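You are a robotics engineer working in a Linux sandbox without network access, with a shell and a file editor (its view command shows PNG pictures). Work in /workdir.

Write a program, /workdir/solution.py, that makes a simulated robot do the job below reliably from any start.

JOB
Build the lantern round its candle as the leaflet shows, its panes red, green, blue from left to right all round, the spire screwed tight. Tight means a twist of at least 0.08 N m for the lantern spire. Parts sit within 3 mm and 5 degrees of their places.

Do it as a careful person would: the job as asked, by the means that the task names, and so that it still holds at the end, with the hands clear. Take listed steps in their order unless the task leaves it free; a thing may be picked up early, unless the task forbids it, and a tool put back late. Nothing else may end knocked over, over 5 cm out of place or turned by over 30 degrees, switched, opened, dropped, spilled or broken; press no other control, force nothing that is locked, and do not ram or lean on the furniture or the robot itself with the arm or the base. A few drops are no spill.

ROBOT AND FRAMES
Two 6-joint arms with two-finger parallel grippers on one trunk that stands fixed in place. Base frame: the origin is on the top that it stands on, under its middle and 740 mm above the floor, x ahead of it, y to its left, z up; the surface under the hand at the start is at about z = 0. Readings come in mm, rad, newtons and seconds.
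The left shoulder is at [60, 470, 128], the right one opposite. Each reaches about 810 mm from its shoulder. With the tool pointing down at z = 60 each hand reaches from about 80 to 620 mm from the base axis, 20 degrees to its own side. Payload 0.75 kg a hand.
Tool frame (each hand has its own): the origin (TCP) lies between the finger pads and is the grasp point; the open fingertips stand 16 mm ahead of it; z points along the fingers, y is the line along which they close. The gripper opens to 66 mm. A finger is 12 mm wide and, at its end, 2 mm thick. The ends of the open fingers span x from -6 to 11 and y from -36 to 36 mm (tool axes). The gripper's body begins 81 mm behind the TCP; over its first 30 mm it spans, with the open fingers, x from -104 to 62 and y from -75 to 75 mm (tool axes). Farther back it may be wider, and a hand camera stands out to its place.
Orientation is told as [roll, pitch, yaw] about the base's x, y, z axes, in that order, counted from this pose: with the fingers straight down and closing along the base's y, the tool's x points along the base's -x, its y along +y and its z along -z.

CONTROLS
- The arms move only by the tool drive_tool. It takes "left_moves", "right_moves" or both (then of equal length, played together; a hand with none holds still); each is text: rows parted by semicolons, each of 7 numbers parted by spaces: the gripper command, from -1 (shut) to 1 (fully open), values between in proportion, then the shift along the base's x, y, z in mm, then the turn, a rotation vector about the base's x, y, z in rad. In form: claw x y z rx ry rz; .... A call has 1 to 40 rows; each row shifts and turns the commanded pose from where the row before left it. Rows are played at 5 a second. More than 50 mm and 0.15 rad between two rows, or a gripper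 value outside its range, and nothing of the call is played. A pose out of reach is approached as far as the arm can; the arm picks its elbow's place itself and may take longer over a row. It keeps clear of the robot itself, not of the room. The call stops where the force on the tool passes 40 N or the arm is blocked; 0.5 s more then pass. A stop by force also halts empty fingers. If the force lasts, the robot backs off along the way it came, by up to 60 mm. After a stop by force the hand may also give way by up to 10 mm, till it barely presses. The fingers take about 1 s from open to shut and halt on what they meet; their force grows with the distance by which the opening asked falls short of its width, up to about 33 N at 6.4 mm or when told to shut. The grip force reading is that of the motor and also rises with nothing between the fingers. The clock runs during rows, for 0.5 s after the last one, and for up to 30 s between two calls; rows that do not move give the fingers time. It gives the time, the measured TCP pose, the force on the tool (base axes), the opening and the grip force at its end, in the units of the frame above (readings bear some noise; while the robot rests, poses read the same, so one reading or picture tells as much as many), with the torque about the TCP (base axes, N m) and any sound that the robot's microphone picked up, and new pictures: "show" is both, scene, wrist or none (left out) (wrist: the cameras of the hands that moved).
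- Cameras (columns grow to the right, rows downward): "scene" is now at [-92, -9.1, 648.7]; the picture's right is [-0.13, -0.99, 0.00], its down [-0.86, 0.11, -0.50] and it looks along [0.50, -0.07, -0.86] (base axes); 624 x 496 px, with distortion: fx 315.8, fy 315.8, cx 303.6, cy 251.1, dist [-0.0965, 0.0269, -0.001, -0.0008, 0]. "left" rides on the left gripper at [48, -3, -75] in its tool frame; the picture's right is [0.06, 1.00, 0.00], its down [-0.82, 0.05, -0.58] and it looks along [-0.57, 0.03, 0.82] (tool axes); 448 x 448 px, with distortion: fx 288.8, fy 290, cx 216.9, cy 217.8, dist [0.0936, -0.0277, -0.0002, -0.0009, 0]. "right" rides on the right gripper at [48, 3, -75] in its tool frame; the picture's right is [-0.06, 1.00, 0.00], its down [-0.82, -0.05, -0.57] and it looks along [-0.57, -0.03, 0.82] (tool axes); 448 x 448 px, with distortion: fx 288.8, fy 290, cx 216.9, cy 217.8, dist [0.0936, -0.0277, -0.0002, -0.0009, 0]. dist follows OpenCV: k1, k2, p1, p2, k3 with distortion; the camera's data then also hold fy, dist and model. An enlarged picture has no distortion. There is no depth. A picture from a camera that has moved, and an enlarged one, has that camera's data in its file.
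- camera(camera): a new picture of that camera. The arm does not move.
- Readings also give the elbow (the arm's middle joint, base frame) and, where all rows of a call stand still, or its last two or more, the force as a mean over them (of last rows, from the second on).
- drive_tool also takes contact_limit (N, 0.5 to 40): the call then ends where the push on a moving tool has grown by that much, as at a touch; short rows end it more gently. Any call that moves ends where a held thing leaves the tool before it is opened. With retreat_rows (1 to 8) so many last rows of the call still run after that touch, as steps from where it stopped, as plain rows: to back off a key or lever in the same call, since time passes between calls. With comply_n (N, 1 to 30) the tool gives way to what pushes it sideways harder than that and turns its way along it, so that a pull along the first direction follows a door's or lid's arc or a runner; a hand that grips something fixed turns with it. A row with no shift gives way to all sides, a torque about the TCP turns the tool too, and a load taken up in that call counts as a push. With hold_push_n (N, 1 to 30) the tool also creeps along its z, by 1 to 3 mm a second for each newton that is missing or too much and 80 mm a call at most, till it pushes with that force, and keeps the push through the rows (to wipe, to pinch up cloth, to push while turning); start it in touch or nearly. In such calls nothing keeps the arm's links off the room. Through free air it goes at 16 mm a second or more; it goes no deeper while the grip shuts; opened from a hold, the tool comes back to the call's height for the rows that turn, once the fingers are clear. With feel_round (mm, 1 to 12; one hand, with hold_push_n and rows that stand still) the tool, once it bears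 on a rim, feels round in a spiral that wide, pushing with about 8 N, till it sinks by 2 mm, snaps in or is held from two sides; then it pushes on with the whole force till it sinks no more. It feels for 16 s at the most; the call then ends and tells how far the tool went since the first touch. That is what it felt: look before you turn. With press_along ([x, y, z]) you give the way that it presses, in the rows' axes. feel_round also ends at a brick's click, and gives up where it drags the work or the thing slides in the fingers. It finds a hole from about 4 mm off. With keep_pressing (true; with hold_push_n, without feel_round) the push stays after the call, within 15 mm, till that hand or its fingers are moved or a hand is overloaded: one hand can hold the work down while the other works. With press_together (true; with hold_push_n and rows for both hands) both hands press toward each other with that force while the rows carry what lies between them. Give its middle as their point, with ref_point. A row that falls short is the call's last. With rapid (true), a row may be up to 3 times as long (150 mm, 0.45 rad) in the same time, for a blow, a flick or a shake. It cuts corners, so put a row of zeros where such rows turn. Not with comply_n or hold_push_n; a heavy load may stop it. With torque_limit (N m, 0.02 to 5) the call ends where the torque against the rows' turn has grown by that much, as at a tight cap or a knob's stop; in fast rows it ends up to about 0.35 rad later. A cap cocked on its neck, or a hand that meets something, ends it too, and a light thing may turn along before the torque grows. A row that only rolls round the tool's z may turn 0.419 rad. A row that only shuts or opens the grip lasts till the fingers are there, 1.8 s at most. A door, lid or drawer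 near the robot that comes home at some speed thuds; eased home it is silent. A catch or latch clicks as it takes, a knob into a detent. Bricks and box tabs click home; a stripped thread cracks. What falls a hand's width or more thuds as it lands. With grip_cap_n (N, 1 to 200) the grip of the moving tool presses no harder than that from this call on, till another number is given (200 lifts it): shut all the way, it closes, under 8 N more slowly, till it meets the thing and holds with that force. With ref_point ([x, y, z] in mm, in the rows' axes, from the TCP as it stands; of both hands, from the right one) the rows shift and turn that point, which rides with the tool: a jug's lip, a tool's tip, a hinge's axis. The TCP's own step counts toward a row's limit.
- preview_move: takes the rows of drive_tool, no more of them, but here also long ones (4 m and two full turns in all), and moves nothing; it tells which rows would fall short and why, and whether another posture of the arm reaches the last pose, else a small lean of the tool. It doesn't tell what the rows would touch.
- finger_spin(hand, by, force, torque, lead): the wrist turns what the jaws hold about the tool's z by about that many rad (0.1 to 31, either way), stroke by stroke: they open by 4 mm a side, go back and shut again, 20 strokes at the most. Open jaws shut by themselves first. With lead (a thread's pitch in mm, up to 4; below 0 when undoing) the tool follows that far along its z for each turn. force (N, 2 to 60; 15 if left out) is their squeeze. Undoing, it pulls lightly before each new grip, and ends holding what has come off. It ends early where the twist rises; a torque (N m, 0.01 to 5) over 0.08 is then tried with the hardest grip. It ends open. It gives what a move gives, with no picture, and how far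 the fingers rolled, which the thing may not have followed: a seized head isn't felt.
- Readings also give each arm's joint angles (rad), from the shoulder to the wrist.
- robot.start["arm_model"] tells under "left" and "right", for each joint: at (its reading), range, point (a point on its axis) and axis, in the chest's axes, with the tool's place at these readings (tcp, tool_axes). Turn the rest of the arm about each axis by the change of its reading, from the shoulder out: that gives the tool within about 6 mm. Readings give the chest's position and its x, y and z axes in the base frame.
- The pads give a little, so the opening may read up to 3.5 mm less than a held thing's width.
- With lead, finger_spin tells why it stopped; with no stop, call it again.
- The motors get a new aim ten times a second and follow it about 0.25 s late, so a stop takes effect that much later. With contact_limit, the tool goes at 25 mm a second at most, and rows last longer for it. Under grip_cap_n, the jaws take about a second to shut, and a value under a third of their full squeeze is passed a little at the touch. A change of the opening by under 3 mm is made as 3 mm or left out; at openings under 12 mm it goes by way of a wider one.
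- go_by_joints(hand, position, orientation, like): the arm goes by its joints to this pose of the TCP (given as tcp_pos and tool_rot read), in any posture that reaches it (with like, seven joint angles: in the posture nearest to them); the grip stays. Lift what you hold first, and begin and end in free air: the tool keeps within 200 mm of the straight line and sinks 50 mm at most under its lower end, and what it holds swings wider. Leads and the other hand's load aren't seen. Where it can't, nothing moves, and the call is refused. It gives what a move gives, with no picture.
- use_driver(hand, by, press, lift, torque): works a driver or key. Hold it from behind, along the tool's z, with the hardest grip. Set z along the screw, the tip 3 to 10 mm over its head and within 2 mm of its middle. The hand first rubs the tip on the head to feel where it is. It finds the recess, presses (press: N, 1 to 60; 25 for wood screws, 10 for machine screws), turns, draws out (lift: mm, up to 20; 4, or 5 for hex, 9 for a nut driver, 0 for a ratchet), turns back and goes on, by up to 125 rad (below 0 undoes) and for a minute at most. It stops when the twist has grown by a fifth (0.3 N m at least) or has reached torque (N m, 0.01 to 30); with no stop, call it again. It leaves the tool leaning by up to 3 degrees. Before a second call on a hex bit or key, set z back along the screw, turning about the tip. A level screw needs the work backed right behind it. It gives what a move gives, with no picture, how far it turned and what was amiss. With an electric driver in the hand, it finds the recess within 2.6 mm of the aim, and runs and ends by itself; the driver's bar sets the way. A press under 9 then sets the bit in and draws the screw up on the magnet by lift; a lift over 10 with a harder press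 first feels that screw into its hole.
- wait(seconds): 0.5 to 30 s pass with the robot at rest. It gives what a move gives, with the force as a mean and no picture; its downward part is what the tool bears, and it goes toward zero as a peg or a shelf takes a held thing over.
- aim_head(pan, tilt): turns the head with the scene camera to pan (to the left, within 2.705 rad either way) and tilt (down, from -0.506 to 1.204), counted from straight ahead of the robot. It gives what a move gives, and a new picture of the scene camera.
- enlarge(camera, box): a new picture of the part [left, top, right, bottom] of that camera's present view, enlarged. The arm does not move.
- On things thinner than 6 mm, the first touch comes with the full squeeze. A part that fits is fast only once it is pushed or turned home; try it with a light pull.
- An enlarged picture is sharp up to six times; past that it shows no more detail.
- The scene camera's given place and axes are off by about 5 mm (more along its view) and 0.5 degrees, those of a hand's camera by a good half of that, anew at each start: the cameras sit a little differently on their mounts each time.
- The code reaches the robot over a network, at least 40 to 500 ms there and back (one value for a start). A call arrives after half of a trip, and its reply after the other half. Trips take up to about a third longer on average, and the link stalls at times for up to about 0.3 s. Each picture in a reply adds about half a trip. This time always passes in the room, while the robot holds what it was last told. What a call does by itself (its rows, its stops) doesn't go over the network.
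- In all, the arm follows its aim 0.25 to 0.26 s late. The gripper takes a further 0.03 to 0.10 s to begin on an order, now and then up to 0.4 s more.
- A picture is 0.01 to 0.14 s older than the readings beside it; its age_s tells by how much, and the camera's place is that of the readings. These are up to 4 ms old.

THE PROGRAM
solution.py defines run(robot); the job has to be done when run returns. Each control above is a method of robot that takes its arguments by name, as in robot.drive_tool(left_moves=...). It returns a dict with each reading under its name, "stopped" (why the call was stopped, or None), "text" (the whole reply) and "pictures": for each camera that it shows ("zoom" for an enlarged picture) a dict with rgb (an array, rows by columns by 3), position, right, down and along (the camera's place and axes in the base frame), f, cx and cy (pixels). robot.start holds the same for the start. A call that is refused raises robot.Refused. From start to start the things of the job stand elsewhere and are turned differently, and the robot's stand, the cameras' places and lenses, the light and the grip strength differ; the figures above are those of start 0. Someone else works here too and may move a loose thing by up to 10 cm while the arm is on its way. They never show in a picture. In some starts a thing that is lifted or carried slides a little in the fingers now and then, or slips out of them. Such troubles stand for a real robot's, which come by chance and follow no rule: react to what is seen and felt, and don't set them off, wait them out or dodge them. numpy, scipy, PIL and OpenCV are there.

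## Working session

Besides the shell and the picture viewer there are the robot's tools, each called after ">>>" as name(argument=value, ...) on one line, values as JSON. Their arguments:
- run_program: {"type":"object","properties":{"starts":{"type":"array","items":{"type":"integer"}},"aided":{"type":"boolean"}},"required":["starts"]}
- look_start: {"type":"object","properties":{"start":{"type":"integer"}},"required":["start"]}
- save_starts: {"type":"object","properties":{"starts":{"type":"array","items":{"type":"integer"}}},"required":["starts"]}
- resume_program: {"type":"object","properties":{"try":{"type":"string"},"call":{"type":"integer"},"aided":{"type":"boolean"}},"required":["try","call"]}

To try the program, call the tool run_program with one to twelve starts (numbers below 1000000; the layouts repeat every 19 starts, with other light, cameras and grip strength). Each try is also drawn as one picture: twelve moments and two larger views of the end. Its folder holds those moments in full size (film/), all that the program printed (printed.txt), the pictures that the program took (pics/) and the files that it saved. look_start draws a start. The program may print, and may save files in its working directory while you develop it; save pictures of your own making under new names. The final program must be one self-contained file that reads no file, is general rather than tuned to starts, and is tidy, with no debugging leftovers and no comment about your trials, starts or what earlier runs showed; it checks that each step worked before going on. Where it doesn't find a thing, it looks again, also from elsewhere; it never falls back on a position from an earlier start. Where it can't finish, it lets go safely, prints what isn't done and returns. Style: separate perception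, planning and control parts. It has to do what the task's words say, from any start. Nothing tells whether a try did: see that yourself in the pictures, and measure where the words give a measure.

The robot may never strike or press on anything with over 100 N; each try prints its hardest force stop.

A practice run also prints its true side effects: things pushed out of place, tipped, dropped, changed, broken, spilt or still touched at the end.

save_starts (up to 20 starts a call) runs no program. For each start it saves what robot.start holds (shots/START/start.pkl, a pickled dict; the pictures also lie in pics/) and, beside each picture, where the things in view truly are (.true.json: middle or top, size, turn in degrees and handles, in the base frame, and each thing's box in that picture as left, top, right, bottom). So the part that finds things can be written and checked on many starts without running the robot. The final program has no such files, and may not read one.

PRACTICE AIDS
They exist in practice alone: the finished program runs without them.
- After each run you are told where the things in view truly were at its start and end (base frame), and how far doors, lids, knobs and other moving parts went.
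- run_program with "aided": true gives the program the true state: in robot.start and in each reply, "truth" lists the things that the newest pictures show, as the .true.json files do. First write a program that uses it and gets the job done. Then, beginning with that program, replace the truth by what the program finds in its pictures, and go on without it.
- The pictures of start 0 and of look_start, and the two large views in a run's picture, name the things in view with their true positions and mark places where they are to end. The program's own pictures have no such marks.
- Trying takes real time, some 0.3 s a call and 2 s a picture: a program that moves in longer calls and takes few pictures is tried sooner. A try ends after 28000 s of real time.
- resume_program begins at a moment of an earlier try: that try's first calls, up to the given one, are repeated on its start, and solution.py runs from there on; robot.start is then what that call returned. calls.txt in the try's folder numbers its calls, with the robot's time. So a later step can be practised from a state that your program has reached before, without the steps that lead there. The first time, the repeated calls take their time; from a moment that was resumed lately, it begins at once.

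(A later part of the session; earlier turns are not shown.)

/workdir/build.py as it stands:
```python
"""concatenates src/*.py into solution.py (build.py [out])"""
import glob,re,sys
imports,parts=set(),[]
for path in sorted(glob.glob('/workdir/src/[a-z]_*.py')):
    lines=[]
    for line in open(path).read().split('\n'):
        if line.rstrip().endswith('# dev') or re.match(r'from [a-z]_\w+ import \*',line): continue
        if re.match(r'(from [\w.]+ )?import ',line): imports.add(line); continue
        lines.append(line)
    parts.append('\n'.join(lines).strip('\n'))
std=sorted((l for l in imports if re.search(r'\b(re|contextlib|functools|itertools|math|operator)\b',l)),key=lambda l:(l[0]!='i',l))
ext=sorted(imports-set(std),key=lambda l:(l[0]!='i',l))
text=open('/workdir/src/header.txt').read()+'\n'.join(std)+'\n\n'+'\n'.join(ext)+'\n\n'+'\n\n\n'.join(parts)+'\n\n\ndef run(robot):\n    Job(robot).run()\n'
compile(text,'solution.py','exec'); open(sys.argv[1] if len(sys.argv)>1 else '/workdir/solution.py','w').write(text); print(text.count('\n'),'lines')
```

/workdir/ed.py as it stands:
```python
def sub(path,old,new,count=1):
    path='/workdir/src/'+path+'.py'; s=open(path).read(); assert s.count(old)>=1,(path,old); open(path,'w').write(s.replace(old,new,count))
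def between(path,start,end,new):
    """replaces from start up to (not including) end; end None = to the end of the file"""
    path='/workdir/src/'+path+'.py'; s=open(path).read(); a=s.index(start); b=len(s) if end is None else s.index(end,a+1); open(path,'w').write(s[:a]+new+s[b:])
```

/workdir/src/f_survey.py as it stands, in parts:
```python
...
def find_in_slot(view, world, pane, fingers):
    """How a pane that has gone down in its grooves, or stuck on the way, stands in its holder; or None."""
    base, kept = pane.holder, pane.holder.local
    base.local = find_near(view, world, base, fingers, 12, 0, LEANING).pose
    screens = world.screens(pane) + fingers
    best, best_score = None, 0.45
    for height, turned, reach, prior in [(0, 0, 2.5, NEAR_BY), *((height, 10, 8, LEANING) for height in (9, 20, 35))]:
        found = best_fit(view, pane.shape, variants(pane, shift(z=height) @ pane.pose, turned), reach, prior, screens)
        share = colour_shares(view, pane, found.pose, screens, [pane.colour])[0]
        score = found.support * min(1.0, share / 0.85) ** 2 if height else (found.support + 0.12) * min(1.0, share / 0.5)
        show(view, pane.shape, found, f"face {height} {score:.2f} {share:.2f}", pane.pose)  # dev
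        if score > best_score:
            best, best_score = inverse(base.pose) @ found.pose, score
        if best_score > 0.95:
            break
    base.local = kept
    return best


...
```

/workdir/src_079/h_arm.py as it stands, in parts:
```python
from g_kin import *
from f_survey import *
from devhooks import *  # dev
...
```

View /workdir/view/a.png

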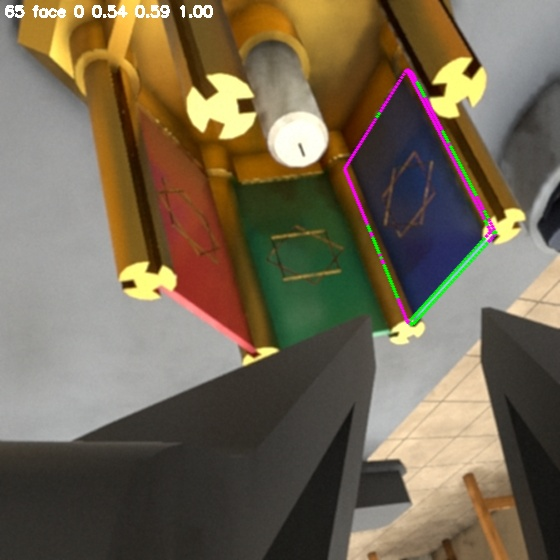

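```bash
cd /workdir && python - <<'E'
from ed import *
sub('f_survey','''        score = found.support * min(1.0, share / 0.85) ** 2 if height else (found.support + 0.12) * min(1.0, share / 0.5)
''','''        score = found.support * min(1, share / 0.85) ** 2 if height else (found.support + 0.12) * min(1, share / 0.5)
''')
E
python lint.py
```

```text
2598 lines
unused: []
unknown attributes: set()
long lines: []
```

>>> run_program(starts=[1010,1011,1012,1013,1014,1015,1016,1017,1018])

```text
start 1010: the program ran to its end; ended at 961 s after 454 calls; force stops 0; side effects: none; picture: runs/081_start1010/film.png
truly, at the start (base frame, mm): lantern foot middle [221.0, 96.0, 17.0], turned -167.0 degrees; candle stub middle [207.0, 435.0, 30.0], turned -115.0 degrees; lantern post middle [305.0, 379.0, 66.0], turned 19.0 degrees; lantern post middle [325.0, 323.0, 66.0], turned 19.0 degrees; lantern post middle [344.0, 266.0, 66.0], turned 19.0 degrees; lantern post middle [362.0, 399.0, 66.0], turned 19.0 degrees; lantern post middle [381.0, 342.0, 66.0], turned 19.0 degrees; lantern post middle [401.0, 285.0, 66.0], turned 19.0 degrees; red pane middle [180.0, -262.0, 57.0], turned -92.0 degrees; green pane middle [247.0, -346.0, 57.0], turned -92.0 degrees; blue pane middle [183.0, -180.0, 57.0], turned -92.0 degrees; red pane middle [253.0, -182.0, 57.0], turned -92.0 degrees; green pane middle [177.0, -344.0, 57.0], turned -92.0 degrees; blue pane middle [250.0, -264.0, 57.0], turned -92.0 degrees; lantern roof middle [397.0, -127.0, 40.0], turned 174.0 degrees; lantern spire middle [49.0, 143.0, 14.0], turned -161.0 degrees
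truly, at the end (base frame, mm): lantern foot middle [165.0, -14.0, 17.0], turned -177.0 degrees; lantern post middle [112.0, 13.0, 73.0], turned -87.0 degrees; lantern post middle [219.0, -41.0, 73.0], turned -147.0 degrees; lantern post middle [169.0, -74.0, 73.0], turned -87.0 degrees; lantern post middle [162.0, 45.0, 73.0], turned -27.0 degrees; lantern post middle [215.0, 18.0, 73.0], turned 33.0 degrees; lantern post middle [116.0, -47.0, 73.0], turned -147.0 degrees; blue pane middle [193.0, -58.0, 80.0], turned -147.0 degrees; red pane middle [114.0, -17.0, 80.0], turned -87.0 degrees; green pane middle [142.0, -60.0, 80.0], turned -27.0 degrees; blue pane middle [137.0, 29.0, 80.0], turned -147.0 degrees; lantern roof middle [165.0, -14.0, 160.0], turned 180.0 degrees; lantern spire middle [166.0, -14.0, 212.0], turned 152.0 degrees; post block middle [353.0, 332.0, 13.0], turned -71.0 degrees; pane block middle [214.0, -263.0, 14.0], turned -92.0 degrees; leaflet middle [555.0, 242.0, 133.0], turned -88.0 degrees
The lantern is built.

start 1011: the program ran to its end; ended at 791 s after 453 calls; force stops 0; side effects: none; picture: runs/081_start1011/film.png
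truly, at the start (base frame, mm): lantern foot middle [254.0, 28.0, 17.0], turned 121.0 degrees; candle stub middle [360.0, -170.0, 30.0], turned 95.0 degrees; lantern post middle [352.0, 318.0, 66.0], turned 4.0 degrees; lantern post middle [357.0, 258.0, 66.0], turned 4.0 degrees; lantern post middle [361.0, 198.0, 66.0], turned 4.0 degrees; lantern post middle [412.0, 322.0, 66.0], turned 4.0 degrees; lantern post middle [417.0, 262.0, 66.0], turned 4.0 degrees; lantern post middle [421.0, 202.0, 66.0], turned 4.0 degrees; red pane middle [240.0, -334.0, 57.0], turned -98.0 degrees; green pane middle [298.0, -425.0, 57.0], turned -98.0 degrees; blue pane middle [251.0, -253.0, 57.0], turned -98.0 degrees; red pane middle [320.0, -262.0, 57.0], turned -98.0 degrees; green pane middle [228.0, -415.0, 57.0], turned -98.0 degrees; blue pane middle [309.0, -344.0, 57.0], turned -98.0 degrees; lantern roof middle [560.0, -300.0, 40.0], turned 70.0 degrees; lantern spire middle [126.0, 197.0, 14.0], turned -169.0 degrees
truly, at the end (base frame, mm): lantern foot middle [192.0, -19.0, 17.0], turned 131.0 degrees; lantern post middle [136.0, 0.0, 73.0], turned -80.0 degrees; lantern post middle [147.0, -59.0, 73.0], turned -20.0 degrees; lantern post middle [204.0, -78.0, 73.0], turned -79.0 degrees; lantern post middle [181.0, 39.0, 73.0], turned -20.0 degrees; lantern post middle [249.0, -39.0, 73.0], turned -139.0 degrees; blue pane middle [226.0, -59.0, 80.0], turned 41.0 degrees; red pane middle [141.0, -29.0, 80.0], turned -80.0 degrees; green pane middle [175.0, -68.0, 80.0], turned -20.0 degrees; blue pane middle [158.0, 20.0, 80.0], turned 40.0 degrees; lantern roof middle [192.0, -20.0, 160.0], turned 129.0 degrees; lantern spire middle [192.0, -20.0, 212.0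], turned 158.0 degrees; pane block middle [272.0, -338.0, 14.0], turned -98.0 degrees; post block middle [386.0, 260.0, 13.0], turned -86.0 degrees
The lantern is built.

start 1012: the program ran to its end; ended at 1028 s after 476 calls; force stops 0; side effects: none; picture: runs/081_start1012/film.png
truly, at the start (base frame, mm): lantern foot middle [272.0, 50.0, 17.0], turned 9.0 degrees; candle stub middle [402.0, -4.0, 30.0], turned -45.0 degrees; lantern post middle [296.0, 358.0, 66.0], turned 6.0 degrees; lantern post middle [303.0, 299.0, 66.0], turned 6.0 degrees; lantern post middle [310.0, 239.0, 66.0], turned 6.0 degrees; lantern post middle [356.0, 365.0, 66.0], turned 6.0 degrees; lantern post middle [363.0, 305.0, 66.0], turned 6.0 degrees; lantern post middle [369.0, 246.0, 66.0], turned 6.0 degrees; red pane middle [146.0, -227.0, 57.0], turned -61.0 degrees; green pane middle [247.0, -266.0, 57.0], turned -61.0 degrees; blue pane middle [106.0, -156.0, 57.0], turned -61.0 degrees; red pane middle [168.0, -122.0, 57.0], turned -61.0 degrees; green pane middle [185.0, -299.0, 57.0], turned -61.0 degrees; blue pane middle [207.0, -194.0, 57.0], turned -61.0 degrees; lantern roof middle [479.0, -217.0, 40.0], turned 101.0 degrees; lantern spire middle [138.0, 255.0, 14.0], turned -141.0 degrees
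truly, at the end (base frame, mm): lantern foot middle [256.0, -19.0, 17.0], turned 25.0 degrees; candle stub middle [256.0, -19.0, 46.0], turned -51.0 degrees; lantern post middle [291.0, 30.0, 73.0], turned 54.0 degrees; lantern post middle [316.0, -24.0, 73.0], turned -126.0 degrees; lantern post middle [281.0, -73.0, 73.0], turned -66.0 degrees; lantern post middle [232.0, 36.0, 73.0], turned -126.0 degrees; lantern post middle [197.0, -13.0, 73.0], turned -66.0 degrees; lantern post middle [222.0, -67.0, 73.0], turned -126.0 degrees; green pane middle [251.0, -70.0, 80.0], turned -6.0 degrees; red pane middle [209.0, -40.0, 80.0], turned -66.0 degrees; blue pane middle [214.0, 12.0, 80.0], turned -126.0 degrees; lantern roof middle [256.0, -19.0, 160.0], turned 142.0 degrees; lantern spire middle [256.0, -19.0, 212.0], turned 79.0 degrees; post block middle [332.0, 302.0, 13.0], turned -84.0 degrees; pane block middle [176.0, -211.0, 14.0], turned -61.0 degrees; leaflet middle [552.0, 248.0, 133.0], turned -88.0 degrees
Trouble: the roof is not where it was.
Trouble: the right arm was held up (stopped in row 6 (right hand): the held thing left the tool; the commanded pose is now the measured one).
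The lantern is built.

start 1013: the program ran to its end; ended at 832 s after 459 calls; force stops 0; side effects: none; picture: runs/081_start1013/film.png
truly, at the start (base frame, mm): lantern foot middle [207.0, -76.0, 17.0], turned 126.0 degrees; candle stub middle [352.0, 80.0, 30.0], turned 99.0 degrees; lantern post middle [373.0, 332.0, 66.0], turned -2.0 degrees; lantern post middle [371.0, 272.0, 66.0], turned -2.0 degrees; lantern post middle [368.0, 212.0, 66.0], turned -2.0 degrees; lantern post middle [433.0, 329.0, 66.0], turned -2.0 degrees; lantern post middle [431.0, 269.0, 66.0], turned -2.0 degrees; lantern post middle [428.0, 209.0, 66.0], turned -2.0 degrees; red pane middle [203.0, -390.0, 57.0], turned -59.0 degrees; green pane middle [306.0, -424.0, 57.0], turned -59.0 degrees; blue pane middle [161.0, -320.0, 57.0], turned -59.0 degrees; red pane middle [221.0, -284.0, 57.0], turned -59.0 degrees; green pane middle [246.0, -460.0, 57.0], turned -59.0 degrees; blue pane middle [263.0, -354.0, 57.0], turned -59.0 degrees; lantern roof middle [504.0, -290.0, 40.0], turned 87.0 degrees; lantern spire middle [273.0, 218.0, 14.0], turned -57.0 degrees
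truly, at the end (base frame, mm): lantern foot middle [182.0, -28.0, 17.0], turned 119.0 degrees; candle stub middle [183.0, -28.0, 46.0], turned 66.0 degrees; lantern post middle [131.0, 3.0, 73.0], turned -92.0 degrees; lantern post middle [130.0, -57.0, 73.0], turned -152.0 degrees; lantern post middle [181.0, -88.0, 73.0], turned -92.0 degrees; lantern post middle [184.0, 31.0, 73.0], turned -33.0 degrees; lantern post middle [233.0, -59.0, 73.0], turned -152.0 degrees; green pane middle [155.0, -72.0, 80.0], turned -32.0 degrees; blue pane middle [206.0, -74.0, 80.0], turned 28.0 degrees; red pane middle [131.0, -26.0, 80.0], turned -92.0 degrees; lantern roof middle [182.0, -28.0, 160.0], turned 115.0 degrees; lantern spire middle [182.0, -28.0, 212.0], turned 146.0 degrees; pane block middle [231.0, -373.0, 14.0], turned -59.0 degrees; post block middle [400.0, 271.0, 13.0], turned -93.0 degrees
The lantern is built.

start 1014: the program ran to its end; ended at 889 s after 461 calls; force stops 0; side effects: none; picture: runs/081_start1014/film.png
truly, at the start (base frame, mm): lantern foot middle [296.0, -1.0, 17.0], turned -69.0 degrees; candle stub middle [201.0, 381.0, 30.0], turned -44.0 degrees; lantern post middle [369.0, 388.0, 66.0], turned -3.0 degrees; lantern post middle [366.0, 328.0, 66.0], turned -3.0 degrees; lantern post middle [362.0, 268.0, 66.0], turned -3.0 degrees; lantern post middle [429.0, 384.0, 66.0], turned -3.0 degrees; lantern post middle [426.0, 324.0, 66.0], turned -3.0 degrees; lantern post middle [422.0, 264.0, 66.0], turned -3.0 degrees; red pane middle [196.0, -252.0, 57.0], turned -107.0 degrees; green pane middle [239.0, -351.0, 57.0], turned -107.0 degrees; blue pane middle [220.0, -174.0, 57.0], turned -107.0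 degrees; red pane middle [287.0, -194.0, 57.0], turned -107.0 degrees; green pane middle [172.0, -331.0, 57.0], turned -107.0 degrees; blue pane middle [263.0, -273.0, 57.0], turned -107.0 degrees; lantern roof middle [531.0, -223.0, 40.0], turned -114.0 degrees; lantern spire middle [298.0, 151.0, 14.0], turned -109.0 degrees
truly, at the end (base frame, mm): lantern foot middle [185.0, -25.0, 17.0], turned -79.0 degrees; lantern post middle [205.0, 32.0, 73.0], turned -50.0 degrees; lantern post middle [244.0, -14.0, 73.0], turned -110.0 degrees; lantern post middle [224.0, -71.0, 73.0], turned -170.0 degrees; lantern post middle [146.0, 21.0, 73.0], turned 10.0 degrees; lantern post middle [126.0, -36.0, 73.0], turned -170.0 degrees; lantern post middle [165.0, -81.0, 73.0], turned 10.0 degrees; red pane middle [145.0, -58.0, 80.0], turned -50.0 degrees; green pane middle [194.0, -76.0, 80.0], turned -170.0 degrees; blue pane middle [136.0, -7.0, 80.0], turned -110.0 degrees; lantern roof middle [185.0, -25.0, 160.0], turned -81.0 degrees; lantern spire middle [185.0, -25.0, 212.0], turned 162.0 degrees; post block middle [396.0, 326.0, 13.0], turned -93.0 degrees; pane block middle [228.0, -262.0, 14.0], turned -107.0 degrees; leaflet middle [586.0, 241.0, 133.0], turned -92.0 degrees
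The lantern is built.

start 1015: the program ran to its end; ended at 877 s after 469 calls; force stops 0; side effects: none; picture: runs/081_start1015/film.png
truly, at the start (base frame, mm): lantern foot middle [229.0, -106.0, 17.0], turned 112.0 degrees; candle stub middle [209.0, 39.0, 30.0], turned 158.0 degrees; lantern post middle [283.0, 164.0, 66.0], turned 35.0 degrees; lantern post middle [317.0, 115.0, 66.0], turned 35.0 degrees; lantern post middle [352.0, 67.0, 66.0], turned 35.0 degrees; lantern post middle [331.0, 199.0, 66.0], turned 35.0 degrees; lantern post middle [366.0, 150.0, 66.0], turned 35.0 degrees; lantern post middle [401.0, 101.0, 66.0], turned 35.0 degrees; red pane middle [211.0, -432.0, 57.0], turned -72.0 degrees; green pane middle [302.0, -489.0, 57.0], turned -72.0 degrees; blue pane middle [186.0, -354.0, 57.0], turned -72.0 degrees; red pane middle [252.0, -333.0, 57.0], turned -72.0 degrees; green pane middle [235.0, -510.0, 57.0], turned -72.0 degrees; blue pane middle [277.0, -411.0, 57.0], turned -72.0 degrees; lantern roof middle [504.0, -310.0, 40.0], turned 40.0 degrees; lantern spire middle [163.0, 88.0, 14.0], turned 93.0 degrees
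truly, at the end (base frame, mm): lantern foot middle [182.0, -26.0, 17.0], turned 121.0 degrees; lantern post middle [130.0, -57.0, 73.0], turned 90.0 degrees; lantern post middle [234.0, -55.0, 73.0], turned -149.0 degrees; lantern post middle [183.0, -85.0, 73.0], turned 30.0 degrees; lantern post middle [180.0, 34.0, 73.0], turned 91.0 degrees; lantern post middle [129.0, 3.0, 73.0], turned 30.0 degrees; green pane middle [208.0, -70.0, 80.0], turned 31.0 degrees; red pane middle [156.0, -71.0, 80.0], turned -29.0 degrees; green pane middle [155.0, 19.0, 80.0], turned 31.0 degrees; blue pane middle [130.0, -26.0, 80.0], turned -89.0 degrees; lantern roof middle [181.0, -26.0, 160.0], turned 59.0 degrees; lantern spire middle [181.0, -26.0, 212.0], turned 18.0 degrees; pane block middle [241.0, -422.0, 14.0], turned -73.0 degrees; post block middle [342.0, 133.0, 13.0], turned -55.0 degrees
The lantern is built.

start 1016: the program ran to its end; ended at 796 s after 481 calls; force stops 0; side effects: none; picture: runs/081_start1016/film.png
truly, at the start (base frame, mm): lantern foot middle [322.0, 57.0, 17.0], turned -174.0 degrees; candle stub middle [89.0, 75.0, 30.0], turned -100.0 degrees; lantern post middle [192.0, 336.0, 66.0], turned 31.0 degrees; lantern post middle [222.0, 285.0, 66.0], turned 31.0 degrees; lantern post middle [253.0, 233.0, 66.0], turned 31.0 degrees; lantern post middle [243.0, 367.0, 66.0], turned 31.0 degrees; lantern post middle [274.0, 315.0, 66.0], turned 31.0 degrees; lantern post middle [305.0, 264.0, 66.0], turned 31.0 degrees; red pane middle [188.0, -206.0, 57.0], turned -89.0 degrees; green pane middle [260.0, -286.0, 57.0], turned -89.0 degrees; blue pane middle [186.0, -124.0, 57.0], turned -89.0 degrees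; red pane middle [256.0, -123.0, 57.0], turned -89.0 degrees; green pane middle [190.0, -288.0, 57.0], turned -89.0 degrees; blue pane middle [258.0, -205.0, 57.0], turned -89.0 degrees; lantern roof middle [411.0, -207.0, 40.0], turned 68.0 degrees; lantern spire middle [97.0, 268.0, 14.0], turned 161.0 degrees
truly, at the end (base frame, mm): lantern foot middle [170.0, 25.0, 17.0], turned 169.0 degrees; lantern post middle [125.0, 64.0, 73.0], turned 18.0 degrees; lantern post middle [158.0, -34.0, 73.0], turned -102.0 degrees; lantern post middle [182.0, 84.0, 73.0], turned -42.0 degrees; lantern post middle [227.0, 44.0, 73.0], turned 18.0 degrees; lantern post middle [113.0, 6.0, 73.0], turned -42.0 degrees; green pane middle [135.0, -14.0, 80.0], turned -42.0 degrees; red pane middle [119.0, 36.0, 80.0], turned -102.0 degrees; green pane middle [205.0, 64.0, 80.0], turned -42.0 degrees; blue pane middle [154.0, 74.0, 80.0], turned 19.0 degrees; lantern roof middle [171.0, 25.0, 160.0], turned 47.0 degrees; lantern spire middle [171.0, 25.0, 212.0], turned -16.0 degrees; post block middle [248.0, 300.0, 13.0], turned -59.0 degrees; pane block middle [223.0, -205.0, 14.0], turned -89.0 degrees
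The lantern is built.

start 1017: the program ran to its end; ended at 822 s after 474 calls; force stops 0; side effects: none; picture: runs/081_start1017/film.png
truly, at the start (base frame, mm): lantern foot middle [319.0, 73.0, 17.0], turned -167.0 degrees; candle stub middle [133.0, 41.0, 30.0], turned -108.0 degrees; lantern post middle [342.0, 390.0, 66.0], turned -3.0 degrees; lantern post middle [339.0, 330.0, 66.0], turned -3.0 degrees; lantern post middle [336.0, 270.0, 66.0], turned -3.0 degrees; lantern post middle [402.0, 387.0, 66.0], turned -3.0 degrees; lantern post middle [399.0, 327.0, 66.0], turned -3.0 degrees; lantern post middle [396.0, 267.0, 66.0], turned -3.0 degrees; red pane middle [219.0, -202.0, 57.0], turned -98.0 degrees; green pane middle [277.0, -293.0, 57.0], turned -98.0 degrees; blue pane middle [231.0, -121.0, 57.0], turned -98.0 degrees; red pane middle [300.0, -131.0, 57.0], turned -98.0 degrees; green pane middle [208.0, -283.0, 57.0], turned -98.0 degrees; blue pane middle [289.0, -212.0, 57.0], turned -98.0 degrees; lantern roof middle [453.0, -244.0, 40.0], turned -129.0 degrees; lantern spire middle [247.0, 439.0, 14.0], turned 148.0 degrees
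truly, at the end (base frame, mm): lantern foot middle [175.0, 18.0, 17.0], turned 178.0 degrees; lantern post middle [124.0, 49.0, 73.0], turned -92.0 degrees; lantern post middle [122.0, -11.0, 73.0], turned -152.0 degrees; lantern post middle [173.0, -42.0, 73.0], turned -93.0 degrees; lantern post middle [177.0, 78.0, 73.0], turned -32.0 degrees; lantern post middle [228.0, 46.0, 73.0], turned -92.0 degrees; lantern post middle [226.0, -14.0, 73.0], turned -33.0 degrees; green pane middle [203.0, 61.0, 80.0], turned -32.0 degrees; red pane middle [123.0, 20.0, 80.0], turned -92.0 degrees; green pane middle [148.0, -26.0, 80.0], turned -32.0 degrees; blue pane middle [151.0, 63.0, 80.0], turned 28.0 degrees; lantern roof middle [175.0, 17.0, 160.0], turned -123.0 degrees; lantern spire middle [175.0, 17.0, 212.0], turned 118.0 degrees; post block middle [369.0, 329.0, 13.0], turned -92.0 degrees; pane block middle [253.0, -207.0, 14.0], turned -99.0 degrees
The lantern is built.

start 1018: the program ran to its end; ended at 834 s after 467 calls; force stops 0; side effects: none; picture: runs/081_start1018/film.png
truly, at the start (base frame, mm): lantern foot middle [195.0, -107.0, 17.0], turned -5.0 degrees; candle stub middle [348.0, 356.0, 30.0], turned -104.0 degrees; lantern post middle [348.0, 149.0, 66.0], turned 6.0 degrees; lantern post middle [353.0, 89.0, 66.0], turned 6.0 degrees; lantern post middle [359.0, 29.0, 66.0], turned 6.0 degrees; lantern post middle [407.0, 155.0, 66.0], turned 6.0 degrees; lantern post middle [413.0, 95.0, 66.0], turned 6.0 degrees; lantern post middle [419.0, 35.0, 66.0], turned 6.0 degrees; red pane middle [297.0, -398.0, 57.0], turned -88.0 degrees; green pane middle [370.0, -477.0, 57.0], turned -88.0 degrees;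 blue pane middle [294.0, -316.0, 57.0], turned -88.0 degrees; red pane middle [364.0, -313.0, 57.0], turned -88.0 degrees; green pane middle [300.0, -479.0, 57.0], turned -88.0 degrees; blue pane middle [367.0, -395.0, 57.0], turned -88.0 degrees; lantern roof middle [522.0, -295.0, 40.0], turned -152.0 degrees; lantern spire middle [193.0, 103.0, 14.0], turned -53.0 degrees
truly, at the end (base frame, mm): lantern foot middle [180.0, -34.0, 17.0], turned -15.0 degrees; lantern post middle [238.0, -19.0, 73.0], turned 14.0 degrees; lantern post middle [222.0, -76.0, 73.0], turned -166.0 degrees; lantern post middle [164.0, -91.0, 73.0], turned -106.0 degrees; lantern post middle [138.0, 9.0, 73.0], turned -106.0 degrees; lantern post middle [122.0, -49.0, 73.0], turned -46.0 degrees; green pane middle [193.0, -84.0, 80.0], turned 14.0 degrees; red pane middle [143.0, -70.0, 80.0], turned -46.0 degrees; blue pane middle [130.0, -20.0, 80.0], turned -106.0 degrees; lantern roof middle [181.0, -33.0, 160.0], turned -137.0 degrees; lantern spire middle [181.0, -33.0, 212.0], turned -109.0 degrees; pane block middle [330.0, -396.0, 14.0], turned -88.0 degrees
Trouble: the spire is not where it was.
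The lantern is built.
```

```bash
cd /workdir && ls && wc -l src/*
```

```text
__pycache__
build.py
dev.py
devhooks.py
drops.py
e1.py
e10.py
e2.py
e3.py
e4.py
e5.py
e6.py
e7.py
e8.py
e9.py
ed.py
exp.py
id5.pkl
lab.py
lags.py
layouts.py
lg.py
lint.py
m_fing.py
m_foot.py
m_more.py
m_peg.py
m_rack.py
m_rest.py
mo.py
mos.py
ov.py
pics
rec.py
replay.py
res.py
runs
shots
sim.py
sl.py
sol_043.py
sol_068.py
solution.py
src
src_033
src_038
src_044
src_052
src_058b
src_063
src_066
src_079
start0
stub.py
stub_ajar.py
stub_drops.py
t1.py
t10.py
t11.py
t12.py
t13.py
t14.py
t15.py
t16.py
t17.py
t18.py
t19.py
t2.py
t20.py
t21.py
t22.py
t23.py
t24.py
t25.py
t26.py
t27.py
t28.py
t29.py
t3.py
t30.py
t31.py
t32.py
t33.py
t34.py
t35.py
t36.py
t37.py
t38.py
t4.py
t40.py
t41.py
t42.py
t43.py
t44.py
t45.py
t46.py
t47.py
t48.py
t49.py
t5.py
t50.py
t51.py
t52.py
t6.py
t7.py
t8.py
t9.py
tp.py
view
xp.py
      0 src/__pycache__
     90 src/a_geometry.py
    137 src/b_shape.py
    174 src/c_parts.py
    237 src/d_fit.py
    221 src/e_world.py
    224 src/f_survey.py
     76 src/g_kin.py
    262 src/h_arm.py
      6 src/header.txt
     45 src/i_calibration.py
    144 src/j_planner.py
    294 src/k_grasps.py
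    350 src/l_skills.py
    361 src/m_job.py
   2621 totalwc: src/__pycache__: Is a directory
```

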